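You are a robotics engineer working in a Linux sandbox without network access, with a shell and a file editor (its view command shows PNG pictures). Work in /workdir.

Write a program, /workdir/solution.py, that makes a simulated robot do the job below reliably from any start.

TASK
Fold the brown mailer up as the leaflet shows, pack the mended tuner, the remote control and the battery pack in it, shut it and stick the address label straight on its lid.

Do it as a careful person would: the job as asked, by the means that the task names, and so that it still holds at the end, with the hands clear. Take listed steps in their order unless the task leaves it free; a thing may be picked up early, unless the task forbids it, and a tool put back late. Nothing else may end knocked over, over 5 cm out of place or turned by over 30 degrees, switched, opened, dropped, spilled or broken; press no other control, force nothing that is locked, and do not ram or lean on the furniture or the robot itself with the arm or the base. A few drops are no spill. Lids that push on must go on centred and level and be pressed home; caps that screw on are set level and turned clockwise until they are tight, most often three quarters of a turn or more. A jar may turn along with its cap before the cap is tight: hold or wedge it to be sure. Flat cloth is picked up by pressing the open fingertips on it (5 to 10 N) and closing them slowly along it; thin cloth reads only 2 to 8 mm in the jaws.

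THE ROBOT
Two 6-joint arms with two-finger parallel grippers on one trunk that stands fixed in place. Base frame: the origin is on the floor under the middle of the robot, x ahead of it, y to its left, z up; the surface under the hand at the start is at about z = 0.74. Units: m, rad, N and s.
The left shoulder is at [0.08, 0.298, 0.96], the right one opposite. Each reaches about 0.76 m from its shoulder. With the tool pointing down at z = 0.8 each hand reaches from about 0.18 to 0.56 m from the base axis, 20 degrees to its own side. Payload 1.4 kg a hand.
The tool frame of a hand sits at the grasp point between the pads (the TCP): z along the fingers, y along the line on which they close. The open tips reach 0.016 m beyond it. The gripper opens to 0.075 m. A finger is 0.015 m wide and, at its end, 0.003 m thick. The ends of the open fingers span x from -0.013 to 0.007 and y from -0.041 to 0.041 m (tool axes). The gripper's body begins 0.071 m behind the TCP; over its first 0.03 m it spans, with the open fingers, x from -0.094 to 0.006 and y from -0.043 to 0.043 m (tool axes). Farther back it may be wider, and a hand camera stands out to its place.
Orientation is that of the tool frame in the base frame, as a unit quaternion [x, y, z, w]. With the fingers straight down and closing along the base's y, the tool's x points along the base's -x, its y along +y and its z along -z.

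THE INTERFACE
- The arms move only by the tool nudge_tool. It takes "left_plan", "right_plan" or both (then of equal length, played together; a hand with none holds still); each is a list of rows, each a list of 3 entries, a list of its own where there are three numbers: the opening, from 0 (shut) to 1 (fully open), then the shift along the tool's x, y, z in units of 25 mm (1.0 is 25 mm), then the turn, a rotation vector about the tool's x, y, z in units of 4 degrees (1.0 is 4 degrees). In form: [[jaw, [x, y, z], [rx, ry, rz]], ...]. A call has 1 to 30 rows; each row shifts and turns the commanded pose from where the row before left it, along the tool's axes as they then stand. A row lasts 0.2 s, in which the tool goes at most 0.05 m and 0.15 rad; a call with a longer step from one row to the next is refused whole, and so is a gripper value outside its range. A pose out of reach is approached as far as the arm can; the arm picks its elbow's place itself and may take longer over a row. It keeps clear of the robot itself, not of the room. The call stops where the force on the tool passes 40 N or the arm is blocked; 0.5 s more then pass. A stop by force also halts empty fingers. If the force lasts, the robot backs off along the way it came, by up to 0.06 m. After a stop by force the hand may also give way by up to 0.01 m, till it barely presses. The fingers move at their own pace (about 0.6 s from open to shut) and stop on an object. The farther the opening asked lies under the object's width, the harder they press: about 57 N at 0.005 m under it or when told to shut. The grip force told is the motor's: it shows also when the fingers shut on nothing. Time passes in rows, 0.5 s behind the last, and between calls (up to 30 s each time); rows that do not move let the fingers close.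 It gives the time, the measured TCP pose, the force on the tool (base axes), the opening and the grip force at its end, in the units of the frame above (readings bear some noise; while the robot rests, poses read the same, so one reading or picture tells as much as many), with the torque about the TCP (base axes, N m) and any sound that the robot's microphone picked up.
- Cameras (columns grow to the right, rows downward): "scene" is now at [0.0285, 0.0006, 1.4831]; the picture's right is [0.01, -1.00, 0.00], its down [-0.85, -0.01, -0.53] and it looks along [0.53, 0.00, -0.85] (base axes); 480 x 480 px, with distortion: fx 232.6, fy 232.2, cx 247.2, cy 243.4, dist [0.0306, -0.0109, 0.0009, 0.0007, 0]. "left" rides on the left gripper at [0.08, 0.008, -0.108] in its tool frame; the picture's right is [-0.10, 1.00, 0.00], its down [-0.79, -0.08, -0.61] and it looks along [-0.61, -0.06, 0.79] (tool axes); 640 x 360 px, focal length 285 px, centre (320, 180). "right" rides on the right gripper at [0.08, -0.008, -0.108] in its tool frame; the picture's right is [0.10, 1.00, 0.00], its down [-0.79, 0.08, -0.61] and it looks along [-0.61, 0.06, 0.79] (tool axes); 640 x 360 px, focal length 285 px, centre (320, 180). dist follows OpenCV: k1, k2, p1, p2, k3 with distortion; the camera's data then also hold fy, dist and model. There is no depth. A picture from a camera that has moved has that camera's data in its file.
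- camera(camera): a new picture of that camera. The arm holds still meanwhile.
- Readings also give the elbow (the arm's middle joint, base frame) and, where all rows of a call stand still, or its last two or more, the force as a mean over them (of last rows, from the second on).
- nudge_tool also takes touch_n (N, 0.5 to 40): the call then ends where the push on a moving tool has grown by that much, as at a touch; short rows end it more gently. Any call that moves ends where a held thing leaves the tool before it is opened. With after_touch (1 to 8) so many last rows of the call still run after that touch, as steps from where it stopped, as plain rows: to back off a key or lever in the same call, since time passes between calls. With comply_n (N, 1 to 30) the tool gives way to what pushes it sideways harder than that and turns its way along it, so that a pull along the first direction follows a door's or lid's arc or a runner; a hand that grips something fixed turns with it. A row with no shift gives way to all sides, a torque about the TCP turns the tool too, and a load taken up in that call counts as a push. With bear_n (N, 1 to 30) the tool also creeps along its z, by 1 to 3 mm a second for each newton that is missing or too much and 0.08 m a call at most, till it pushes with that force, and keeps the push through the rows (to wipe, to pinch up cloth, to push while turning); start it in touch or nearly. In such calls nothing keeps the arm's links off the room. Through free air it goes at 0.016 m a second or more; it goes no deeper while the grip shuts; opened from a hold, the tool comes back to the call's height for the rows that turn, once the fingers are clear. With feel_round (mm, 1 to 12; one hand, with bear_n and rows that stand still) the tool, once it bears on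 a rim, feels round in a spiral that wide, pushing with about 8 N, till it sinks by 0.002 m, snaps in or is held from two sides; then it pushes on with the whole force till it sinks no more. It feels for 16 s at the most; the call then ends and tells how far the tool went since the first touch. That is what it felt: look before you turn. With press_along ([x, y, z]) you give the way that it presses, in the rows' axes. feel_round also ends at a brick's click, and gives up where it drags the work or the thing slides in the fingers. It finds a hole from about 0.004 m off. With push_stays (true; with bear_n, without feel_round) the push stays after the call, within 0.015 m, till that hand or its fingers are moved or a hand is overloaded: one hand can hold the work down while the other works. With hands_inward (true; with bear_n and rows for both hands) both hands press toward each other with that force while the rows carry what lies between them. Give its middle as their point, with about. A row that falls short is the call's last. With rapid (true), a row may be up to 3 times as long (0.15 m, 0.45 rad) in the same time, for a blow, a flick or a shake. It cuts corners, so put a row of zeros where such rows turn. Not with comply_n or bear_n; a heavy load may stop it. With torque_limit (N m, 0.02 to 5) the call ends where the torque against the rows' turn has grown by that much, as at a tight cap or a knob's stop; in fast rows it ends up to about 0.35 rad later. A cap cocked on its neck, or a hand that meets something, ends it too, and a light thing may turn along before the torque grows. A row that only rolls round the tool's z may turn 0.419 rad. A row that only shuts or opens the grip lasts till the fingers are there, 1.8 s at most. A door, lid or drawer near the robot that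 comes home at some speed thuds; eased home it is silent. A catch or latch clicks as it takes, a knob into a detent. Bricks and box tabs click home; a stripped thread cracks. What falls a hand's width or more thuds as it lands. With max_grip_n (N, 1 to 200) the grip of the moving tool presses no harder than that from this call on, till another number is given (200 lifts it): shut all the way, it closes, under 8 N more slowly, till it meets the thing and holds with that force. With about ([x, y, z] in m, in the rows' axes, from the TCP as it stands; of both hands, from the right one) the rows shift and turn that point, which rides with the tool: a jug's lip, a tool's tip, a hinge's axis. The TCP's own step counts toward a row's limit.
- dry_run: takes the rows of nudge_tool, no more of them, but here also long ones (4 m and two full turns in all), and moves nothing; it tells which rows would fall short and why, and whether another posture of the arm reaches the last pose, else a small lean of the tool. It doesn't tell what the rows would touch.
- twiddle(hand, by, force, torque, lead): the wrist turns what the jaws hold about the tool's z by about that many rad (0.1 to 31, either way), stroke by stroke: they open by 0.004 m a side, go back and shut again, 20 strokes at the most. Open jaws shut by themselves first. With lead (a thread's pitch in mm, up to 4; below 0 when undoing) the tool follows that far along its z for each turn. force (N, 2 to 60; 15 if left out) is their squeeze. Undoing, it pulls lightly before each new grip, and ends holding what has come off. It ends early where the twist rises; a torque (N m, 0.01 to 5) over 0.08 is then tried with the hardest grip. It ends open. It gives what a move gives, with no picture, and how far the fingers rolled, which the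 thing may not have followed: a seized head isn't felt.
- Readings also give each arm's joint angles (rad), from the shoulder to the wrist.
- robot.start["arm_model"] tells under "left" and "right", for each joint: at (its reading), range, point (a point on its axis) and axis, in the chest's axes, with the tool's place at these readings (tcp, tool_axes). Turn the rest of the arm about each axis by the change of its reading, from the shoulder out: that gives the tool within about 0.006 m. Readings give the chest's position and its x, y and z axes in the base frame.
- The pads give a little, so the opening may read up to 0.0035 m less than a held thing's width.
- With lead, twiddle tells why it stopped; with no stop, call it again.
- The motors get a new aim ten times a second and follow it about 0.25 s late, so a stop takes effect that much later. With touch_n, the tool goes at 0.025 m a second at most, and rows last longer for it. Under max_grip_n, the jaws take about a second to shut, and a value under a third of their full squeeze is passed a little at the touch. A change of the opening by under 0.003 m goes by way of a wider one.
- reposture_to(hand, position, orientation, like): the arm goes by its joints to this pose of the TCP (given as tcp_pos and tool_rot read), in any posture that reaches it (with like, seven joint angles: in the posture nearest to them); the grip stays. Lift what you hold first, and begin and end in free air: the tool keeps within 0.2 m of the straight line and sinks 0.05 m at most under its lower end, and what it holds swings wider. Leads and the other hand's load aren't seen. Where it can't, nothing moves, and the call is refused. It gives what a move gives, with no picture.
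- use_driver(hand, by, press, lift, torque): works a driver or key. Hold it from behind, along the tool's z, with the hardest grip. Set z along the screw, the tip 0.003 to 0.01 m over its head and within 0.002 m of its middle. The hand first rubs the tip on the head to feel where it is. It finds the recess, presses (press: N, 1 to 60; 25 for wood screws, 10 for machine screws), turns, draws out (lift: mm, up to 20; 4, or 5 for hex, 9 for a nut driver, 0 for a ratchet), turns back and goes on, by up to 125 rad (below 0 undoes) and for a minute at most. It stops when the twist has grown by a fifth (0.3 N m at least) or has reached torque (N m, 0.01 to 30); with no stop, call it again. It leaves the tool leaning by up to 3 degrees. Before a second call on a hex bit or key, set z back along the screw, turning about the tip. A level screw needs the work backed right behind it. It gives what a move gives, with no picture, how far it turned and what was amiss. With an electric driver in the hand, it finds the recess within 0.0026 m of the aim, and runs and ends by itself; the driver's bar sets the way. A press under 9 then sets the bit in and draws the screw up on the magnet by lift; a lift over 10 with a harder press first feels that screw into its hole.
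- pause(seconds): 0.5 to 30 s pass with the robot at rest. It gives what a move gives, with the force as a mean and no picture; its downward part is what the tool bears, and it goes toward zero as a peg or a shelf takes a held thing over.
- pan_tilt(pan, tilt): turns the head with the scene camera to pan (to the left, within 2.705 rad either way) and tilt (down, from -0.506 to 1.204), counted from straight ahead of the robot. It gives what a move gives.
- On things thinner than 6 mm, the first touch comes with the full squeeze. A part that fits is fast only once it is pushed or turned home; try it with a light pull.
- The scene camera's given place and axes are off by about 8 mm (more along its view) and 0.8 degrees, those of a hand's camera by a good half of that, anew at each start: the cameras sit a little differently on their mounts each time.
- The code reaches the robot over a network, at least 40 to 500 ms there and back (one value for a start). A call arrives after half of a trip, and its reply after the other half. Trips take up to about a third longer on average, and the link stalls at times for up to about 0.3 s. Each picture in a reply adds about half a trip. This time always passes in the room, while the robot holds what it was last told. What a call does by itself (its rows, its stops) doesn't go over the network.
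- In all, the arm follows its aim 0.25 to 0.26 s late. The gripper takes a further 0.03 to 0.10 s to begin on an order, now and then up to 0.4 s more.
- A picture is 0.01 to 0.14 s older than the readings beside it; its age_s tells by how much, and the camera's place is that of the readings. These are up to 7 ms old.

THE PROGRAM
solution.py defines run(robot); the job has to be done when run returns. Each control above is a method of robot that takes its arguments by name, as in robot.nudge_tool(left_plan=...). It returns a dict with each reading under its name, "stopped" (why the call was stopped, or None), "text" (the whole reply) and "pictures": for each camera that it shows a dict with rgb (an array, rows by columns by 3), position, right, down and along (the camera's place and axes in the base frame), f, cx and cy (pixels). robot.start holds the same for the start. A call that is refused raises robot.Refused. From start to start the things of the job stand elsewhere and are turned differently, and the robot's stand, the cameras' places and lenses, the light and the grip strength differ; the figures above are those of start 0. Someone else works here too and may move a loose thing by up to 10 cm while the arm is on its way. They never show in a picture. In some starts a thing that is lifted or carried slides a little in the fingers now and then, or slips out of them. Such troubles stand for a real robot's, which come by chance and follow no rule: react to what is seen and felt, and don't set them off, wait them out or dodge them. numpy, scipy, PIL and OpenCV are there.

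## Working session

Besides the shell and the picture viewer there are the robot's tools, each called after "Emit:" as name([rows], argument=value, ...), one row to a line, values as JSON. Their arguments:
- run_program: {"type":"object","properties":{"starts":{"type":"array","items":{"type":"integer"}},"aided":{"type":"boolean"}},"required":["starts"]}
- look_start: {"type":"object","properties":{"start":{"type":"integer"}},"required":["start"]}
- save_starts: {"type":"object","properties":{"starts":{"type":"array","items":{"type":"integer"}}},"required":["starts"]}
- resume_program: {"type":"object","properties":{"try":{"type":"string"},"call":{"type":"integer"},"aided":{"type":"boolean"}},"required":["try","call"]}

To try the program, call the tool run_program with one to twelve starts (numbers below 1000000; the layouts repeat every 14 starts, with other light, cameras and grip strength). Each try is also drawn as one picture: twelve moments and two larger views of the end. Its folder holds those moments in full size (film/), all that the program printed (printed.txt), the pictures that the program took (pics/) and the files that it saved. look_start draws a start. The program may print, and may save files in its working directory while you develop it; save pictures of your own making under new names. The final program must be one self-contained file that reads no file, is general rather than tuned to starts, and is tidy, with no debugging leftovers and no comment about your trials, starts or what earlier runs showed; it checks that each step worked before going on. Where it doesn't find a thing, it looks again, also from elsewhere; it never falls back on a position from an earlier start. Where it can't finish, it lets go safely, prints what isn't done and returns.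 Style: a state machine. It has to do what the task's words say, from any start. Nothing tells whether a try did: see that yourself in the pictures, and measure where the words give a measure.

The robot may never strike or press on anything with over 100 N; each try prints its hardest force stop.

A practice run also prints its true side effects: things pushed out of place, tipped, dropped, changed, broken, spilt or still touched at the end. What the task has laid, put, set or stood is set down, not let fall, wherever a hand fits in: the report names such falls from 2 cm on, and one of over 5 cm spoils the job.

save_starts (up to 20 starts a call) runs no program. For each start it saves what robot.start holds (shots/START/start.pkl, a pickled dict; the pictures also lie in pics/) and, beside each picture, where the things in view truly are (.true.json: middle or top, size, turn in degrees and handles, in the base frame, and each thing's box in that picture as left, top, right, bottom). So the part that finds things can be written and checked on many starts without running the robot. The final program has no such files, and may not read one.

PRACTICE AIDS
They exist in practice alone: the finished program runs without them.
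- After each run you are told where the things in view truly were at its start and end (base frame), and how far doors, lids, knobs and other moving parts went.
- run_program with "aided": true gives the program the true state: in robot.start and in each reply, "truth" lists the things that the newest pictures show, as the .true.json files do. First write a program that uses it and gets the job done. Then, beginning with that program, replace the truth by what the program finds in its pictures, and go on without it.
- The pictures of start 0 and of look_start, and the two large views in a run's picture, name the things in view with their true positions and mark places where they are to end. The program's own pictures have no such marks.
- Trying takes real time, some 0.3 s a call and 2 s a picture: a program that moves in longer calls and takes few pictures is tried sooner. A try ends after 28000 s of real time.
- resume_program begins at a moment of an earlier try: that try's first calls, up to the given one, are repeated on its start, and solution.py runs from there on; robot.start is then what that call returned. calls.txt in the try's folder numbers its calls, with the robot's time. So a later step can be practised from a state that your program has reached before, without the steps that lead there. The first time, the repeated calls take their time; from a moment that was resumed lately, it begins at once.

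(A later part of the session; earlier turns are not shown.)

```bash
cd /workdir; cat src/g_walls.py src/h_sides.py src/z_machine.py
```

```text
# ---------------------------------------------------------------- the back and front walls

ONE_CARD = (0.0014, 0.0045)  # what the jaws read on one layer of card


def holds(arm, widths):
    return widths[0] < arm.width < widths[1]


class Walls(Bench):
    def pry(self, arm, hinge, outward, reach, length, R, forces):
        """Lifts the edge of a panel that lies on the table with the face of one finger, till its crease keeps a bend."""
        finger = np.sign(R[:, 1] @ outward)

        def edge(deg=0.0, along=0.0, down=0.0, beyond=0.0, above=0.0):
            ray, normal = cosd(deg) * outward + sind(deg) * Z, cosd(deg) * Z - sind(deg) * outward
            push = crease_moment(deg, length) / reach * normal - along * ray - down * Z
            return self.at(hinge + (reach + beyond) * ray + (above + 0.006 * abs(R[2, 0])) * Z, R, JAW_MAX, push, finger)

        for force in forces:
            self.move({arm: edge(beyond=0.008, above=0.03)}, speed=0.2)
            self.locate()
            self.move({arm: edge(beyond=0.006, above=0.008)})
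            self.move({arm: edge(beyond=0.006)}, speed=0.02)
            self.move(*[{arm: edge(0, along, down)} for along, down in ((1, 0), (1, 7), (2, 0), (2, 7), (force - 1, 5), (force, 2))], speed=0.04)
            self.move({arm: edge(15, force)}, {arm: edge(32, force)})
            slipped = (arm.goal.p - arm.now.p) @ self.box.R @ outward > 0.012
            self.move({arm: edge(16, 3.0)}, {arm: edge(16, beyond=0.012).but()})
            if not slipped:
                return
        raise Failed("a panel's edge could not be lifted from the table")

    def by_wing(self, arm, back, lid, wing, slant, jaw=0.0, push=(0, 0, 0), out=0.0, u=0.192):
        """A pinch on the hand's own wing of the lid, the fingers slanting toward the wall."""
        s, out = arm.side, out - 0.014
        pose = self.on(("wing", s), {"back": back, "lid": lid, ("wing", s): wing},
                       (u + out * sind(slant), s * (0.135 + out * cosd(slant)), CARD / 2), ori(-s * (90 + slant), 90, -s * 90), jaw)
        return pose.but(push=self.box.R @ vec(*push))

    def square_blank(self):
        self.drag(self.flat_place, 0.05, 0.11, 0.004)
        return "bend_wing"

    def bend_wing(self):
        """The left wing gets a bend, so that a finger fits under it."""
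        def on_lid():
            return self.at((0.19, -0.025, 0.004), ori(45, 35))

        self.move({self.right: on_lid().but(0.05 * Z), self.left: self.at((0.2, 0.14, 0.06), ori(0, 18), JAW_MAX)}, speed=0.2)
        self.locate()
        self.hold_down(self.right, on_lid(), 16)
        self.pry(self.left, vec(0.208, 0.092, 0), Y, 0.065, 0.114, rot(X, -10) @ ori(0, 18), (7, 8.5, 6, 7, 10, 8) * 2)
        self.let_up(self.right)
        self.folds["wing", 1] = 11
        return "raise_back_wall"

    def raise_back_wall(self):
        """The left hand takes the bent wing and swings lid and wall up while the right one holds the floor."""
        left, right = self.both
        scoop = rot(X, 35) @ ori(-65, 90, -90)

        def under(u, v, z):
            return self.at((u, v, z), scoop, 0.04, finger=-np.sign(scoop[2, 1]))

        def on_floor():
            return self.at((-0.015, 0.04, 0.004), ori(55, 32))

        self.move({right: on_floor().but(0.03 * Z), left: under(0.18, 0.18, 0.05)}, speed=0.2)
        self.locate(("wing", 1))
        self.hold_down(right, on_floor(), 14)
        self.move({left: under(0.185, 0.172, 0.007)}, speed=0.07)
        self.move({left: under(0.195, 0.122, 0.009)}, speed=0.05)
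        self.move({left: self.by_wing(left, 0, 0, 35, -25, 0.01)}, {left: self.by_wing(left, 0, 0, 35, -25)}, speed=0.03, rest=6, max_grip_n=12)
        require(holds(left, ONE_CARD), "the wing is not between the fingers")
        self.move(*[{left: self.by_wing(left, back, min(10, back / 3), wing, slant, push=1.8 * vec(-sind(back), 0, cosd(back)))}
                    for back, wing, slant in ((15, 32, -22), (30, 28, -15), (50, 22, -5), (70, 10, 14), (86, 0, 30))], speed=0.06)
        self.move({left: self.by_wing(left, 84, 3, 0, 30, push=(-1.5, 0, -4))}, max_grip_n=60, rest=3)
        require(holds(left, ONE_CARD), "the wing slipped from the fingers")
        self.folds.update({"back": 82, "lid": 4, ("wing", 1): 5})
        self.let_up(right)
        return "set_back_wall"

    def set_back_wall(self):
        """Held by both wings the mailer is moved out to where it is folded; the wall is bent far over, to stay up."""
        right = self.right

        def wings(back, lid, push=(0, 0, 0)):
            return {arm: self.by_wing(arm, back, lid, 0, 30, push=push) for arm in self.both}

        def open_at(out):
            return {right: self.by_wing(right, self.folds["back"], self.folds["lid"], 0, 30, 0.06, out=out)}

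        self.move({right: self.at((-0.03, -0.1, 0.1), ori(55, 35, 30), 0.06)}, open_at(0.06), speed=0.15)
        self.locate("back")
        self.move(open_at(0.05), open_at(0), speed=0.08)
        self.grip([right], 0.0, 60, rest=5)
        require(all(holds(arm, ONE_CARD) for arm in self.both), "a wing is not between the fingers")
        self.move(wings(80, 0))
        self.box = self.fold_place
        self.move(wings(80, 0), speed=0.06)
        self.folds["back"] = 73
        self.locate("back")
        self.move(wings(85, 3, (-1.5, 0, -5)), wings(100, 8, (-2, 0, -5)), wings(115, 10, (-1.5, 0, -3.5)), wings(131, 12, (-1, 0, -2.5)), speed=0.06, rest=5)
        self.move(wings(110, 6, (-1, 0, -2)), wings(90, 0, (0, 0, -1)), speed=0.06)
        self.move({arm: arm.goal.but(jaw=0.07) for arm in self.both}, rest=4, max_grip_n=200)
        self.move({arm: self.at((0.05, arm.side * 0.185, 0.13), rot(Z, arm.side * 12) @ self.box.R.T @ arm.goal.R, 0.07) for arm in self.both})
        self.folds.update({"back": 77, "lid": 1, ("wing", 1): 1})
        self.locate("back")
        require(self.folds["back"] > 62, "the back wall does not stay up")
        return "raise_front_wall"

    def raise_front_wall(self):
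        """The right hand holds the floor; the left one lifts the front wall's edge, sweeps the wall up and keeps hold of it."""
        left, right = self.both

        def on_floor():
            return self.at((0.015, -0.04, 0.004), ori(90, 40), 0.06)

        def sweep(deg, pitch, along, tilt, jaw, below, beyond=0.0):
            R = rot(Y, -tilt) @ ori(-90, pitch)
            ray, normal = vec(-cosd(deg), 0, sind(deg)), vec(sind(deg), 0, cosd(deg))
            return {left: self.at(vec(-0.064, 0.04, -below) + (0.073 + beyond) * ray, R, jaw,
                                  crease_moment(deg, 0.2) / 0.073 * normal - along * ray, np.sign(-R[0, 1]))}

        upright = rot(Y, -12) @ ori(-90, 0)
        self.move({right: self.at((-0.01, -0.17, 0.11), ori(80, 45, 45), 0.06), left: self.at((-0.06, 0.17, 0.1), ori(-80, 35, -45), JAW_MAX)},
                  {right: on_floor().but(0.03 * Z), left: self.at((-0.11, 0.04, 0.04), upright, JAW_MAX)}, speed=0.2)
        self.locate()
        self.hold_down(right, on_floor(), 19)
        self.pry(left, vec(-0.064, 0.04, 0), -X, 0.073, 0.2, upright, (8, 9.5, 7, 8, 11, 9) * 2)
        self.locate()
        self.move(sweep(0, 0, 0, 35, 0.04, -0.012, 0.009))
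        self.move(sweep(0, 0, 0, 35, 0.04, -0.001, 0.007), speed=0.02)
        self.move(sweep(0, 0, 3, 35, 0.04, -0.002, -0.003), sweep(10, 0, 5, 35, 0.04, 0.008, -0.005), sweep(25, 5, 5, 35, 0.04, 0.01, -0.006), speed=0.04)
        self.move(sweep(42, 10, 4, 30, 0.04, 0.011, -0.004), sweep(55, 15, 3, 22, 0.04, 0.013, -0.003),
                  sweep(70, 28, 2, 12, 0.03, 0.018), sweep(85, 38, 1, 3, 0.025, 0.026), speed=0.06)
        self.move({left: self.by_front_wall((2, 0, 0))}, rest=4, max_grip_n=60)
        require(holds(left, ONE_CARD), "the front wall is not between the fingers")
        self.move({left: self.by_front_wall((0, 0, -8))})
        self.let_up(right, 0.07)
        self.folds["front"] = 89
        return "hold_right_ears"

    def by_front_wall(self, push):
        return self.at((-0.064, 0.04, 0.047), ori(-90, 38), 0.0, push)


# ---------------------------------------------------------------- the ears and the side walls

THREE_CARDS = (0.007, 0.0115)


def sideways(s, lean, pitch):
    """Fingers pitched forward and leaned so that they point in from the side s."""
    return rot(X, -s * lean) @ ori(0, pitch)


def rolled(s, outer, over):
    """The folds of a side whose top and inner wall together have come over by an angle."""
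    return {("outer", s): outer, ("top", s): min(over, 95), ("inner", s): max(over - 95, 0)}


class Sides(Walls):
    def beside(self, arm, u, v, z, lean, pitch, jaw=0.0, push=(0, 0, 0)):
        return {arm: self.at((u, arm.side * v, z), sideways(arm.side, lean, pitch), jaw, push)}

    def astride(self, arm, jaw=0.0, down=0.0, lean=0.0, up=0.0, u=0.014):
        """The fingers deep on both sides of the hand's own side of the mailer, the palm on its top."""
        s = arm.side
        R = rot(X, -s * 1.15 * lean) @ ori(0, 38)
        return {arm: self.at(vec(u, s * 0.103, 0) + rot(X, -s * lean) @ vec(0, -s * 0.003, 0.012) - up * R[:, 2], R, jaw, -down * Z)}

    def by_wall(self, arm, jaw=0.0, down=0.0, lean=0.0, up=0.0):
        """A pinch on the middle of the hand's own finished side wall."""
        s = arm.side
        return {arm: self.at(vec(0.01, s * 0.104, up) + rot(X, -s * lean) @ vec(0, -s * 0.0045, 0.028), rot(X, -s * 1.1 * lean) @ ori(0, 38), jaw, -down * Z)}

    def on_ear(self, arm, wall, deg, load=1.0, radius=0.044):
        s = arm.side
        turn, shift = placement((wall + " ear", s), {wall: self.folds[wall], (wall + " ear", s): deg})
        if wall == "front":
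            u, R = -0.104, ori(-s * np.interp(deg, (90, 165), (80, 100)), np.interp(deg, (40, 110), (30, 48)))
        else:
            u, R = 0.09, sideways(s, np.interp(deg, (0, 90, 115, 150), (60, 68, 68, 50)), np.interp(deg, (30, 110, 150), (15, 32, 50)))
        return {arm: self.at(turn @ vec(u, s * (0.1005 + radius), -0.005) + shift, R, 0.0, load * crease_moment(deg, 0.067) / radius * turn[:, 2])}

    def fold_ears(self, arm):
        """Each ear on the hand's side that is not yet square to its wall is folded flat against it, and springs back to square."""
        s = arm.side
        for wall in ("front", "back") * 2:
            ear = (wall + " ear", s)
            now = self.folds.get(ear, 0)
            if now > 80:
                continue
            self.move(self.beside(arm, 0.0, 0.18, 0.07, 50, 15), self.on_ear(arm, wall, now - 15, 0, 0.085), self.on_ear(arm, wall, now - 30, 0, 0.075), speed=0.15)
            self.locate("back")
            self.move(self.on_ear(arm, wall, now - 30, 0))
            self.move(*[self.on_ear(arm, wall, deg) for deg in (0, 30, 60, 90, 115, 135, 150, 165, 175) if deg > now - 5], speed=0.06)
            self.move(*[self.on_ear(arm, wall, deg, load) for deg, load in ((150, 0.6), (120, 0.3), (90, 0), (55, 0))])
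            self.folds[ear] = 88
            self.locate(ear)
        self.move(self.beside(arm, 0.0, 0.18, 0.08, 45, 15))
        require(min(self.folds["front ear", s], self.folds["back ear", s]) > 68, "an ear does not stay folded")

    def hold_right_ears(self):
        """The right hand folds its ears in and takes both between its fingers, which holds the two walls up."""
        left, right = self.both
        self.move({right: self.at((-0.01, -0.17, 0.08), ori(70, 38))})
        self.fold_ears(right)
        self.move(self.beside(right, -0.01, 0.13, 0.1, 10, 35, 0.05), self.beside(right, -0.01, 0.103, 0.1, 0, 38, 0.05))
        self.locate("back")
        self.move(self.beside(right, 0.02, 0.103, 0.03, 0, 38, 0.05), speed=0.08)
        self.move(self.astride(right, 0.03, up=0.008, u=0.02), self.astride(right, 0.007, up=0.008, u=0.02), rest=3, speed=0.03)
        self.move(self.astride(right, 0.007, 8), speed=0.025)
        self.move({left: left.goal.but(jaw=0.04)}, rest=4, max_grip_n=200)
        self.move({left: left.goal.but(self.box.R @ vec(0, 0.03, 0.06))})
        return "square_back_wall"

    def square_back_wall(self):
        """The left hand pushes the lid upright from behind; then the right one clamps its ears."""
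        left, right = self.both
        self.move(self.beside(left, -0.01, 0.19, 0.11, 55, 10), speed=0.15)
        self.locate("front", "back")
        require(self.folds["front"] > 78, "the front wall fell back")
        behind = 0.1 + 0.16 * cosd(self.folds["back"])
        self.move(self.beside(left, behind, 0.18, 0.11, 62, 16), self.beside(left, behind, 0.1, 0.11, 62, 16), speed=0.15)
        self.move(self.beside(left, 0.08, 0.1, 0.11, 62, 10, push=(-0.5, 0, 0)), speed=0.04)
        self.folds["back"] = 89
        for _ in range(3):
            self.locate("back")
            if self.folds["back"] > 87:
                break
            self.move({left: left.goal.but(-0.12 * cosd(self.folds["back"]) * self.box.R[:, 0], push=left.goal.push)}, speed=0.04)
        self.grip([right], 0.0)
        require(holds(right, ONE_CARD), "the ears are not between the fingers")
        self.move({**self.astride(right, down=9), **self.beside(left, 0.1, 0.1, 0.11, 62, 12)}, self.beside(left, 0.1, 0.185, 0.11, 62, 16))
        return "roll_left_side"

    def raise_side(self, arm, hold):
        """The holding hand tips the mailer so that the other one gets under the side, and raises it."""
        s = arm.side

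        def on_outer(deg, lean, radius, load=1.0):
            turn, shift = placement(("outer", s), {("outer", s): deg})
            return {arm: self.at(turn @ vec(-0.01, s * (0.103 + radius), -0.004) + shift, sideways(s, lean, 22), 0.0, load * 0.14 / radius * turn[:, 2])}

        self.move(self.beside(arm, 0.03, 0.268, 0.1, 28, 20))
        self.locate()
        self.move(hold(14), speed=0.05)
        self.move(self.beside(arm, 0.03, 0.268, 0.05, 28, 20), self.beside(arm, 0.02, 0.225, 0.048, 40, 22), speed=0.06)
        self.move({**hold(10), **self.beside(arm, 0.0, 0.185, 0.042, 58, 22)}, {**hold(0), **on_outer(42, 68, 0.065)}, speed=0.05)
        self.folds["outer", s] = 38
        self.locate(("outer", s))
        require(self.folds["outer", s] > 20, "the finger did not get under the side")
        self.move(on_outer(58, 68, 0.06), on_outer(75, 70, 0.056), on_outer(88, 70, 0.056), speed=0.05)
        self.move(on_outer(55, 70, 0.06, 0), speed=0.06)
        self.folds["outer", s] = 54

    def roll_side(self, arm):
        """One finger leads the inner wall over and down; the other one backs the outer wall, and the two close on them."""
        s = arm.side

        def lead(outer, over, radius, lean, force):
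            turn, shift = placement(("inner", s), rolled(s, outer, over))
            return {arm: self.at(turn @ vec(-0.012, s * (0.1833 + radius), -0.002) + shift, sideways(s, lean, 24), 0.06, force * turn[:, 2], -s)}

        def span(over, below, radius):
            inside = folded(("inner", s), rolled(s, 90, over), (-0.01, s * (0.1833 + radius), -CARD / 2))
            outside = folded(("outer", s), rolled(s, 90, over), (-0.01, s * (0.1766 - below), 0))
            gap = outside - inside
            lean = np.degrees(np.arctan2(-gap[2], s * gap[1]))
            return {arm: self.at((inside + outside) / 2, sideways(s, lean, 22), np.linalg.norm(gap), -2 * Z)}

        self.move(lead(52, 0, 0.035, 72, 0), speed=0.06, rest=2)
        self.locate(("outer", s))
        self.move(lead(70, 0, 0.036, 72, 1), lead(90, 0, 0.036, 72, 2), lead(90, 35, 0.038, 68, 3), lead(90, 70, 0.042, 45, 3), speed=0.05)
        self.folds.update({("outer", s): 90, ("top", s): 60, ("inner", s): 12})
        self.locate(("top", s))
        self.move(span(95, 0.022, 0.045), span(120, 0.026, 0.048), speed=0.04, max_grip_n=40)
        self.move(span(150, 0.035, 0.048), span(180, 0.045, 0.045), speed=0.04)
        self.grip([arm], 0.0, 40)
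        require(holds(arm, THREE_CARDS), "the inner wall did not come down against the ears")
        self.folds.update({("top", s): 90, ("inner", s): 90})

    def latch_side(self, arm, clicks):
        """The palm presses the rolled side down till its tabs click into the floor."""
        self.grip([arm], 0.011)
        self.locate()
        self.move(self.astride(arm, 0.011, up=0.02, u=0.024), speed=0.05)
        self.move(self.astride(arm, 0.011, u=0.024), self.astride(arm, 0.011, 8, u=0.024), speed=0.025)
        for squeeze, down in ((8, 12), (40, 16), (8, 20), (60, 20)):
            self.grip([arm], 0.0, squeeze)
            self.move(self.astride(arm, 0.0, down, u=0.024), speed=0.04)
            self.grip([arm], 0.013)
            if self.clicks >= clicks + 2:
                return
        raise Failed("the side's tabs did not click home")

    def roll_left_side(self):
        left, right = self.both
        clicks = self.clicks
        self.fold_ears(left)
        self.raise_side(left, lambda lean: self.astride(right, down=9, lean=lean))
        self.roll_side(left)
        self.latch_side(left, clicks)
        return "change_sides"

    def shift_tray(self, arms, goal):
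        """Hands that hold finished side walls slide the mailer to a frame."""
        start, keys = self.box, []
        for share in np.linspace(0, 1, 7):
            self.box = start.toward(goal, share)
            keys.append({arm: self.by_wall(arm, up=0.002)[arm] for arm in arms})
        self.move(*keys, speed=0.07)

    def change_sides(self):
        left, right = self.both
        self.move(self.by_wall(left, 0.03), speed=0.06)
        self.locate()
        self.move(self.by_wall(left, 0.03))
        self.grip([left], 0.0)
        require(holds(left, THREE_CARDS), "the side wall is not between the fingers")
        self.move({**self.by_wall(left, down=8), **self.astride(right, 0.035)}, rest=3)
        self.move(self.beside(right, -0.01, 0.1, 0.1, 0, 38, 0.035), speed=0.1)
        self.shift_tray([left], self.second_place)
        self.move(self.by_wall(left, down=12))
        self.locate(("front ear", -1), ("back ear", -1))
        return "roll_right_side"

    def roll_right_side(self):
        left, right = self.both
        clicks = self.clicks
        self.fold_ears(right)
        self.raise_side(right, lambda lean: self.by_wall(left, down=4 if lean else 12, lean=lean))
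        self.roll_side(right)
        self.latch_side(right, clicks)
        self.leave_walls()
        return "pack"

    def leave_walls(self):
        self.move({arm: self.by_wall(arm, 0.04)[arm] for arm in self.both}, rest=3, max_grip_n=200)
        self.move({arm: self.at((0.0, arm.side * 0.1, 0.105), ori(0, 38), 0.04) for arm in self.both}, speed=0.08)
        self.locate()


class Job(Sides):
    def survey(self):
        self.find_blank()
        self.measure_arms()
        self.choose_places()
        return "square_blank"
```

```bash
cd /workdir; cat src/dev.py src/exp60.py mock.py
```

```text
# ---------------------------------------------------------------- development helpers
import pickle, time, io
_cks = open('cks.pkl', 'wb')
np.set_printoptions(precision=4, suppress=True, linewidth=220)
SHORT = {'front wall': 'F', 'back wall': 'B', 'lid': 'Lid', 'tuck flap': 'T', 'left front ear': 'lfe', 'right front ear': 'rfe', 'left back ear': 'lbe', 'right back ear': 'rbe',
         'left outer wall': 'lo', 'left wall top': 'lt', 'left inner wall': 'li', 'right outer wall': 'ro', 'right wall top': 'rt', 'right inner wall': 'ri', 'left lid wing': 'lw', 'right lid wing': 'rw'}
TR = {}
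FRESH = set()
_log = open('log.txt', 'w')
_print = print
def print(*a):
    _print(*a, file=_log, flush=True)
def note(r):
    FRESH.clear()
    for t in r.get('truth') or []:
        TR[t['name']] = t; FRESH.add(t['name'])
    extra = [l for l in r['text'].split('\n') if not l.startswith(('t:', 'left_', 'right_', 'chest', 'head', 'left joints', 'right joints', 'taken', 'stops so far'))]
    if extra: print('   !!', ' | '.join(extra)[:400])
_take = Body.take
def take(self, r):
    _take(self, r); note(r)
    for a in self.arms.values():
        if getattr(a, 'miss', 0) > 0.002: print('   !! miss', a.hand, round(a.miss * 1000), np.degrees(a.q_goal).round().astype(int)); a.miss = 0
    b = io.BytesIO(); keep = self.__dict__.pop('views', None); _P(b).dump((self, dict(TR), self.robot.n))
    if keep is not None: self.views = keep
    pickle.dump((self.robot.n, b.getvalue()), _cks); _cks.flush()
    if HALT and r['stopped'] and ('limit' in r['text'] or 'blocked' in r['text']): show(self, 'HALT'); raise SystemExit
HALT = False
Body.take = take
def true_box():
    t = TR['brown mailer']
    return vec(*t['centre'][:2], 0.74), rot(Z, t['yaw'] + 90)
def show(b, tag='', who='lr'):
    t = TR['brown mailer']; o, R = b.box.o, b.box.R
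    s = ' '.join(f"{v}={TR['brown mailer ' + k]['now']:.0f}" for k, v in SHORT.items() if 'brown mailer ' + k in FRESH and abs(TR['brown mailer ' + k]['now'] - SHOWN.get(k, 0)) > 1.2 and not SHOWN.update({k: TR['brown mailer ' + k]['now']}))
    f = lambda v: '(' + ','.join(f'{round(x * 1000)}' for x in v) + ')'
    print(f"#{b.robot.n} {tag}: {f(t['centre'][:2])}y{t['yaw'] + 90:.0f}{' t%d' % t['tilt'] if t['tilt'] else ''} {s} |", ' '.join(f"{a.hand[0]}e{f(R.T @ (a.now.p - a.goal.p))}F{f(R.T @ a.force / 1000)}" + (f'w{a.width * 1000:.1f}' if 0.0005 < a.width < 0.015 else '') for a in b.arms.values() if a.hand[0] in who))
SHOWN = {}
def cal_report(j):
    print('box', j.box.o, j.box.yaw, 'true', TR.get('brown mailer'))
    print([(len(v.seen[0]), round(float(np.median(abs(line_misses(v, j.box, v.seen)))), 1)) for v in j.views])
    for a in j.arms.values():
        v = next(v for v in j.views if v.arm is a)
        print(a.hand, np.degrees(a.offset).round(1), (a.errors[6:12] * 1000).round(1), (v.project(finger_corners(v.width), *v.mounted()) - j.tips[a]).ravel().round(1))
class Spy:
    def __init__(s, robot): s.r = robot; s.n = 0; s.start = robot.start; s.Refused = robot.Refused; note(robot.start)
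    def __getattr__(s, k):
        def f(**kw):
            s.n += 1
            r = getattr(s.r, k)(**kw)
            if k == 'camera': note(r)
            return r
        return f
class _P(pickle.Pickler):
    def persistent_id(s, o):
        if isinstance(o, Spy): return 'robot'
        if isinstance(o, type) and o.__module__ == Spy.__module__ and globals().get(o.__name__) is o: return o.__name__
def freeze(o, name):
    with open(name, 'wb') as f: _P(f).dump(o)
def thaw(name, robot=None):
    u = pickle.Unpickler.__new__(type('U', (pickle.Unpickler,), {'persistent_load': lambda s, k: robot if k == 'robot' else globals()[k]}))
    u.__init__(open(name, 'rb') if isinstance(name, str) else io.BytesIO(name)); return u.load()
def ck(j, name):
    freeze((j, dict(TR), j.robot.n), f'ck_{name}.pkl'); print(f'## checkpoint {name}: call {j.robot.n} t {j.reply["t"]}')
def stored(path, call):
    f = open(f'/workdir/runs/{path}/cks.pkl', 'rb'); got = None
    while f.peek(1):
        n, b = pickle.load(f)
        if n <= call: got = b
    return got
def resume(robot, path, call=None):
    spy = Spy(robot); fresh = dict(TR)
    j, tr, spy.n = thaw(stored(path, call) if call else '/workdir/runs/' + path + '.pkl', spy); TR.update(tr); TR.update(fresh)
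    spy.n = call or spy.n; j.__dict__.pop('views', None)
    if hasattr(type(robot), 'adopt'): robot.adopt(j)
    return j
def retrack(j):
    if hasattr(type(j.robot.r),'adopt'): return
    t=TR['brown mailer']
    if not hasattr(j,'bias'): j.bias=(j.box.o[:2]-t['centre'][:2],j.box.yaw-t['yaw'])
    j.box=Frame([*(j.bias[0]+t['centre'][:2]),TABLE],j.bias[1]+t['yaw'])

import sys
_move = Body.move
def move(self, *keys, **kw):
    fr = sys._getframe(1)
    while fr.f_code.co_name in ('move', 'grip'): fr = fr.f_back
    try: _move(self, *keys, **kw)
    finally:
        if self.box is not None and TR: show(self, f'{fr.f_code.co_name}+{fr.f_lineno - fr.f_code.co_firstlineno}', ''.join(a.hand[0] for a in self.both if any(a in k for k in keys)))
Body.move = move
def mocked(j): return hasattr(type(j.robot.r), 'adopt')
def true_name(k):
    n, s = (k, 0) if isinstance(k, str) else k
    return 'brown mailer ' + {0: '', 1: 'left ', -1: 'right '}[s] + {'front': 'front wall', 'back': 'back wall', 'tuck': 'tuck flap', 'outer': 'outer wall', 'top': 'wall top', 'inner': 'inner wall', 'wing': 'lid wing'}.get(n, n)
_data = open('looks.pkl', 'wb')
def true_locate(j, *loose):
    seen, views = set(), []
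    for a in (j.left, j.right, None):
        v = j.look(a); seen |= FRESH; v.rgb = cv2.imencode('.jpg', v.rgb, [cv2.IMWRITE_JPEG_QUALITY, 97])[1]; views.append(v)
    fr = sys._getframe(1); b = io.BytesIO(); keep = j.__dict__.pop('views', None)
    _P(b).dump((j, views, loose, {k: TR[k] for k in seen}))
    pickle.dump((j.robot.n, f'{fr.f_code.co_name}+{fr.f_lineno - fr.f_code.co_firstlineno}', b.getvalue()), _data); _data.flush()
    retrack(j)
    for k in loose:
        if mocked(j): continue
        if true_name(k) in seen: j.folds[k] = TR[true_name(k)]['now']
        else: print('   (no truth for', k, ')')
Bench.locate = true_locate
def true_places(j):
    j.look(); retrack(j); t = TR['address label']; F = Frame(t['centre'], t['yaw'] + 90)
    y = max(-0.05, F.out([(-0.028, 0.059, 0), (0.092, 0.059, 0)])[:, 1].max() + 0.285)
    j.flat_place = Frame([np.clip(j.box.o[0], 0.33, 0.36), y, TABLE], 0); j.fold_place = Frame([0.45, y, TABLE], 0); j.second_place = Frame([0.435, min(y + 0.08, 0.17), TABLE], 0)
Job.choose_places = true_places
def machine(j, state, until=()):
    global holds
    if mocked(j):
        holds = lambda *a: True
        globals()['require'] = lambda *a: None
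        Body.clicks = property(lambda s: s.robot.n, lambda s, v: None)
    while state not in until:
        print(f'## {state} call {j.robot.n} t {j.reply["t"]:.0f}')
        try: state = getattr(j, state)()
        except Failed as why:
            print('## FAILED', why); j.look(); j.look(j.left); j.look(j.right); return
    print(f'## {state} call {j.robot.n} t {j.reply["t"]:.0f}')
def run(robot):
    machine(Job(Spy(robot)),'survey',('pack',))
"""Kinematic stand-in for the robot: catches crashes and reach problems offline."""
import sys, pickle, json, runpy, os, numpy as np
from scipy.spatial.transform import Rotation as Rot
sys.path.insert(0,'/workdir/src')
import kin
class Mock:
    class Refused(Exception): pass
    def __init__(s,n):
        s.start=pickle.load(open(f'/workdir/shots/{n}/start.pkl','rb'))
        T={}
        for c in ['scene','left','right']:
            for t in json.load(open(f'/workdir/shots/{n}/pics/000_{c}.true.json'))['things']: T[t['name']]=t
        s.truth=list(T.values()); s.start['truth']=s.truth
        s.K={h:kin.Kin(s.start,h) for h in('left','right')}
        s.q={h:k.q0.copy() for h,k in s.K.items()}; s.qc={h:k.q0.copy() for h,k in s.K.items()}
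        s.c={h:k.fk(k.q0) for h,k in s.K.items()}; s.w={h:0.075 for h in s.K}; s.t=0; s.calls=0
    def adopt(s,j):
        s.j=j;s.truth=[]
        for h,a in j.arms.items():
            s.q[h]=a.q.copy();s.qc[h]=a.q.copy();s.c[h]=(a.sent.p.copy(),a.sent.R.copy())
    def rep(s):
        r={'stopped':None,'text':'t: 0','t':s.t,'truth':s.truth,'pictures':{}}
        for h in s.K:
            r[h+'_joint angles']=list(np.insert(s.q[h],2,0)); r[h+'_gripper_width']=s.w[h]; r[h+'_ft_force']=[0,0,0]; r[h+'_torque']=[0,0,0]; r[h+'_gripper_force']=0
            p,R=s.K[h].fk(s.q[h]); r[h+'_tcp_pos']=list(p); r[h+'_tool_rot']=list(Rot.from_matrix(R).as_quat())
        return r
    def nudge_tool(s,**kw):
        s.calls+=1
        n=max(len(kw.get(h+'_plan',[])) for h in s.K);assert n<=30;worst={}
        for i in range(n):
            for h in s.K:
                if not kw.get(h+'_plan'): continue
                j,d,w=kw[h+'_plan'][i]
                d=np.array(d)*0.025;w=np.radians(np.array(w)*4)
                assert np.linalg.norm(d)<=0.05 and np.linalg.norm(w)<=0.15 and 0<=j<=1
                p,R=s.c[h]; s.c[h]=(p+R@d,R@Rot.from_rotvec(w).as_matrix()); s.w[h]=j*0.075
                s.qc[h],e=s.K[h].ik(*s.c[h],s.qc[h],8)
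                f=np.array([0.005,0.0165+0.016*np.sin(s.qc[h][1]),0.0175,0.015,0.0125,0.0125])
                s.q[h]=np.clip(s.q[h],s.qc[h]-f,s.qc[h]+f)
            for k,v in s.margins(kw,i==n-1).items(): worst[k]=min(v,worst.get(k,1))
        w=' '.join(f'{k}:{v*1000:.0f}' for k,v in worst.items() if v<(-0.012 if 'body' in k else 0.012 if k=='arms' else 0))
        if w: s.say('   !! margin',w)
        s.t+=0.2*n+0.9
        for h in s.K: s.q[h]=s.j.arms[h].q_goal.copy()
        return s.rep()
    def margins(s,kw,last):
        S={};o={};D=lambda a,b:np.linalg.norm(a[:,None]-b,axis=2).min()
        slab=lambda v:np.hypot(np.maximum(v[:,0]-0.15,0),np.maximum(np.maximum(v[:,2]-0.89,0.81-v[:,2]),0)).min()
        def sk(h,q):
            p,R,pts,_=s.K[h].fk(q,True)
            return (np.vstack([np.linspace(pts[i],pts[i+1],12) for i in (2,3,4)]),np.linspace(pts[5],p,8),(p+R@[0.085,0,-0.119])[None])
        for h in s.K:
            S[h]=sk(h,s.qc[h]);o[h[0]+'body']=min(slab(S[h][0])-0.068,slab(S[h][2])-0.03)
        P=[(S['left'],S['right'])]+[(S[h],sk(k,s.j.arms[k].q_goal)) for h,k in (('left','right'),('right','left')) if kw.get(h+'_plan') and (last or not kw.get(k+'_plan'))]
        o['arms']=min(D(a[0],b[0]) for a,b in P)-0.1;o['hand-arm']=min(min(D(a[0],b[1]),D(a[1],b[0])) for a,b in P)-0.09;o['cam-arm']=min(min(D(a[0],b[2]),D(a[2],b[0])) for a,b in P)-0.06
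        return o
    def pause(s,seconds): s.t+=seconds; return s.rep()
    def reposture_to(s,**k): return s.rep()
    def pan_tilt(s,**k): return s.rep()
    def camera(s,camera): return {'stopped':None,'text':'taken','truth':s.truth,'pictures':{camera:s.start['pictures'][camera]}}
if __name__=='__main__':
    np.seterr(all="ignore")
    os.makedirs('/tmp/mock'+sys.argv[1],exist_ok=True); os.chdir('/tmp/mock'+sys.argv[1])
    m=Mock(int(sys.argv[1])); g={'__name__':'sol'}; exec(compile(open('/workdir/solution.py').read(),'/workdir/solution.py','exec'),g)
    def measure(j):
        t=g['TR']['brown mailer'];j.box=g['Frame']([*t['centre'][:2],.74],t['yaw']+90)
    g['Job'].measure_arms=measure; g['cal_report']=lambda j:0
    m.say=g['print'];init=g['Body'].__init__
    def hook(j,r): m.j=j;init(j,r)
    g['Body'].__init__=hook
    sys.path.insert(0,'/workdir');import clear
    OBS=clear.obstacles(int(sys.argv[1]))
    mv=g['Body'].move;aims=g['Arm'].aims;rec={}
    def aims2(a,poses,lead):
        q=a.q_goal
        for p in poses: q=a.solve(p.p,p.R,q)[0];rec.setdefault(a,[]).append((q,p.jaw))
        return aims(a,poses,lead)
    mv=g['_move']
    def move(j,*k,**o):
        rec.clear();r=mv(j,*k,**o);n=max(len(v) for v in rec.values());worst=(99,)
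        for i in sorted(set(list(range(0,n,2))+[n-1])):
            st=[rec[a][i] if a in rec else (a.q_goal,a.goal.jaw) for a in j.arms.values()]
            if np.linalg.norm(np.subtract(*[a.fk(q)[0] for a,(q,w) in zip(j.arms.values(),st)]))>0.4: continue
            c=clear.near(*[{k:v[::2] for k,v in clear.armparts(a,q,w).items()} for a,(q,w) in zip(j.arms.values(),st)],0.012)
            if c: worst=min(worst,c[0]+(f'{i+1}/{n}',))
        if worst[0]<99: m.say('   !! hands',*worst)
        worst=(99,)
        for a,v in rec.items():
            for i in sorted(set(list(range(0,n,3))+[n-1])):
                c=clear.room({k:p[::2] for k,p in clear.armparts(a,*v[i]).items()},OBS,0.008)
                if c: worst=min(worst,c[0]+(a.hand[0],f'{i+1}/{n}',))
        if worst[0]<99: m.say('   !! room',*worst)
        return r
    g['_move']=move;g['Arm'].aims=aims2
    if 'resume(robot' in open('/workdir/solution.py').read().split('def run(')[-1]: m.start['truth']=[]
    g['run'](m)
    print('time',round(m.t),'calls',m.calls); out=[]
    for l in open('log.txt'):
        if '!!' in l: out.append(l.strip()[3:80].replace('margin ',''))
        elif out: print(l.split(':')[0].strip()[:36],'<-','; '.join(out));out=[]
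    if out: print('end <-','; '.join(out))
```

```bash
cd /workdir; cat clear.py lib.py crop.py mont.py
```

```text
"""offline clearance tool"""
from lib import *
from scipy.spatial import cKDTree
def fill(poly,step):
    poly=np.array(poly,float);lo,hi=poly.min(0),poly.max(0)
    g=np.stack(np.meshgrid(np.arange(lo[0],hi[0]+1e-9,step),np.arange(lo[1],hi[1]+1e-9,step)),-1).reshape(-1,2)
    c=(poly*1e4).astype(np.float32)
    g=g[[cv2.pointPolygonTest(c,(float(a*1e4),float(b*1e4)),False)>=0 for a,b in g]]
    e=[np.linspace(a,b,int(np.linalg.norm(b-a)/step*1.5)+2) for a,b in zip(poly,np.roll(poly,-1,0))]
    return np.vstack([g]+e)
def boxpts(lo,hi,step=0.006):
    ax=[np.linspace(a,b,max(2,int((b-a)/step)+1)) for a,b in zip(lo,hi)]
    g=np.stack(np.meshgrid(*ax),-1).reshape(-1,3)
    return g[(np.isclose(g,lo)|np.isclose(g,hi)).any(1)]
def cyl(a,b,r,step=0.007):
    a,b=np.array(a,float),np.array(b,float);w=unit(b-a);e=unit(np.cross(w,[0.3,0.5,0.81]));f=np.cross(w,e)
    t=np.linspace(0,2*np.pi,max(4,int(2*np.pi*r/step)),endpoint=False);ring=np.outer(np.cos(t),e)+np.outer(np.sin(t),f)
    return np.vstack([p+r*ring for p in np.linspace(a,b,int(np.linalg.norm(b-a)/step)+2)]+[p+k*r*ring for p in (a,b) for k in (0.33,0.66)])
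_F=fill(np.array([(6,0),(-6,0),(-40,37),(-60,51),(-94,62),(-94,75),(6,75)])/1000,0.003)
def handparts(jaw):
    o={}
    for s,n in ((1,'f+'),(-1,'f-')):
        o[n]=np.vstack([np.c_[_F[:,0],s*(jaw/2+k*(0.003+0.27*_F[:,1])),-_F[:,1]] for k in (0,0.5,1)])
    o['plate']=boxpts((-0.094,-0.043,-0.1),(0.006,0.043,-0.075))
    o['motor']=cyl((-0.044,0,-0.1),(-0.044,0,-0.215),0.029)
    o['cam']=np.vstack([boxpts((0.07,-0.02,-0.15),(0.102,0.02,-0.118)),cyl((-0.015,0,-0.138),(0.07,0,-0.138),0.004)])
    return o
def armparts(arm,q,jaw):
    p,R,J=arm.true_fk(q);o={k:p+v@R.T for k,v in handparts(jaw).items()}
    Rr,t=np.eye(3),np.zeros(3);pts=[];qq=q+arm.offset
    for i in range(6):
        pt=Rr@arm.points[i]+t;pts.append(pt);Rr=Rr@expm(arm.axes[i]*(qq[i]-arm.q0[i]));t=pt-Rr@arm.points[i]
    w=p+R@vec(-0.044,0,-0.185);a4=J[3:,3];p4=pts[3]+a4*(a4@(w-pts[3]));p3=pts[2]+a4*(a4@(w-pts[2]));d=unit(p4-w)
    o['wrist']=np.vstack([cyl(w+0.03*d,p4,0.03),cyl(p4-0.035*a4,p4+0.035*a4,0.033)]);o['fore']=cyl(p4,p3,0.03,0.012);o['knob']=cyl(w-0.04*J[3:,4],w-0.1*J[3:,4],0.034)
    return o
_P={k:np.c_[f,np.full(len(f),CARD/2)] for k,v in PANELS.items() for f in [fill(v[3][:,:2],0.003)]}
def boxparts(B,folds): return {(k if isinstance(k,str) else k[0]+'+-'[k[1]<0]):B.out(folded(k,folds,v)) for k,v in _P.items()}
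def near(A,Bp,limit):
    out=[]
    for kb,b in Bp.items():
        T=cKDTree(b)
        for ka,a in A.items():
            d=T.query(a,distance_upper_bound=limit)[0].min()
            if d<limit: out.append((round(d*1000),ka,kb))
    return sorted(out)
def report(tag,B,folds,key,limit=0.012,skip=()):
    parts={};s=tag;W=[]
    for arm,pose in key.items():
        q,miss=arm.solve(pose.p,pose.R)
        if miss>0.002:
            for q0 in ([0,.55,1.5,.9,1.57,0],[0,.8,1.7,-.5,1.57,0]):
                q2,m2=arm.solve(pose.p,pose.R,np.array(q0,float))
                if m2<miss-0.001:q,miss=q2,m2;s+=' JUMP'
        arm.q_goal=q;A=parts[arm]=armparts(arm,q,pose.jaw)
        s+=f' | {arm.hand[0]} q{np.degrees(q).round().astype(int)}'+(f' MISS{miss*1000:.0f}' if miss>0.002 else '')
        s+=''.join(f' {a}/{b}:{d}' for d,a,b in near(A,boxparts(B,folds),limit) if not(a[0]=='f' and a!='fore' and b in skip))
        for k,v in A.items():
            z=v[:,2].min()-TABLE
            if z<(0.025 if k not in('f+','f-') else -0.001): s+=f' {k}/table:{z*1000:.0f}'
        w=pose.p+pose.R@vec(-0.044,0,-0.185);c=pose.p+pose.R@vec(0.085,0,-0.135);W.append((w,c))
        if w[0]<0.26: s+=f' wrist@{w[0]*1000:.0f},{w[2]*1000:.0f}'
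        if c[0]<0.21: s+=f' cam@{c[0]*1000:.0f},{c[2]*1000:.0f}'
    if len(parts)==2:
        n=near(*parts.values(),0.03);N=np.linalg.norm
        if N(W[0][0]-W[1][0])<0.19: s+=f' ww{N(W[0][0]-W[1][0])*1000:.0f}'
        cw=min(N(W[0][0]-W[1][1]),N(W[0][1]-W[1][0]))
        if cw<0.13: s+=f' cw{cw*1000:.0f}'
        if n:s+=f' || hands {n[0]}'
    print(s)
def nominal():
    st=pickle.load(open('/workdir/shots/12/start.pkl','rb'));return Arm(st,'left'),Arm(st,'right')
def on(B,panel,folds,p,R,jaw=0.003):
    Rp,t=placement(panel,folds);return Pose(B.out(Rp@vec(*p)+t),B.R@Rp@R,jaw)

def obstacles(n):
    T=shot(n)[1];O={}
    for k in ('mended tuner','remote control','battery pack'):
        if k in T: t=T[k];O[k.split()[0]]=(Frame(t['centre'],t['yaw']),vec(*t['size'])/2)
    t=T['address label'];F=Frame([*t['centre'][:2],0.7775],t['yaw']+90)
    O['feeder']=(Frame(F.out([0.021,0,0]),F.yaw),vec(0.071,0.06,0.0375))
    O['table']=(Frame([0.7,0,0.64],0),vec(0.58,1,0.1))
    return O
def room(parts,O,limit=0.015):
    out=[]
    for kb,(F,h) in O.items():
        for ka,p in parts.items():
            if kb=='table' and ka in('f+','f-'): continue
            d=np.abs(F.into(p))-h;d=(np.linalg.norm(np.maximum(d,0),axis=1)+np.minimum(d.max(1),0)).min()
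            if d<limit: out.append((round(d*1000),ka,kb))
    return sorted(out)
"""offline access to the program's code: from lib import *"""
import os,sys
os.makedirs('/tmp/lib',exist_ok=True); _d=os.getcwd(); os.chdir('/tmp/lib')
import glob as _g
_src=''.join(open(f).read() for f in sorted(_g.glob('/workdir/src/[a-z]_*.py'))+['/workdir/src/dev.py'])
exec(compile(_src,'src','exec')); os.chdir(_d); print=_print
def save(img,name='/workdir/v/a.png'):
    if os.path.exists(name): os.remove(name)
    cv2.imwrite(name,np.ascontiguousarray(img[...,::-1]) if img.ndim==3 else img)
def grid(ims,cols):
    h=max(i.shape[0] for i in ims);w=max(i.shape[1] for i in ims);rows=-(-len(ims)//cols)
    o=np.zeros((rows*h,cols*w,3),np.uint8)
    for k,i in enumerate(ims):
        if i.ndim==2:i=np.dstack([i]*3)
        o[k//cols*h:k//cols*h+i.shape[0],k%cols*w:k%cols*w+i.shape[1]]=i
    return o
import json
def shot(n):
    st=pickle.load(open(f'/workdir/shots/{n}/start.pkl','rb'));T={}
    for c in ['scene','left','right']:
        for t in json.load(open(f'/workdir/shots/{n}/pics/000_{c}.true.json'))['things']: T[t['name']]=t
    t=T['brown mailer'];return st,T,Frame([*t['centre'][:2],0.74],t['yaw']+90)
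def topview(v,B,us,vs,step,z=0.0):
    u,w=np.meshgrid(np.arange(us[1],us[0],-step),np.arange(vs[1],vs[0],-step),indexing='ij')
    return v.warp(B.out(np.stack([u,w,np.full_like(u,z)],-1))).copy()
"""crop.py run [n] : the last n scene pictures of a run, cut around the middle and enlarged"""
import sys,glob;from lib import *
d=sorted(glob.glob(f'/workdir/runs/{sys.argv[1]}*'))[0];n=int(sys.argv[2]) if len(sys.argv)>2 else 6
F=sorted(glob.glob(d+'/pics/*.png'))[-n:];ims=[]
for f in F:
    im=cv2.imread(f)[...,::-1]
    ims.append(cv2.resize(im[140:300,130:415],(468,263),interpolation=cv2.INTER_CUBIC) if 'scene' in f else cv2.resize(im[::-1,::-1],(468,263)))
save(grid(ims,3))
import sys
from PIL import Image, ImageDraw
# usage: mont.py out cols scale files...
out,cols,sc=sys.argv[1],int(sys.argv[2]),float(sys.argv[3]); fs=sys.argv[4:]
ims=[]
for f in fs:
    a=Image.open(f).convert('RGB')
    if ('_left' in f or '_right' in f) and 'pics' in f: a=a.rotate(180)
    a=a.resize((int(a.width*sc),int(a.height*sc)),Image.LANCZOS)
    ImageDraw.Draw(a).text((3,3),f.split('/')[-1],fill=(255,255,0))
    ims.append(a)
w=max(a.width for a in ims);h=max(a.height for a in ims)
im=Image.new('RGB',(w*cols,h*((len(ims)+cols-1)//cols)))
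for i,a in enumerate(ims): im.paste(a,(i%cols*w,i//cols*h))
im.save(out)
```

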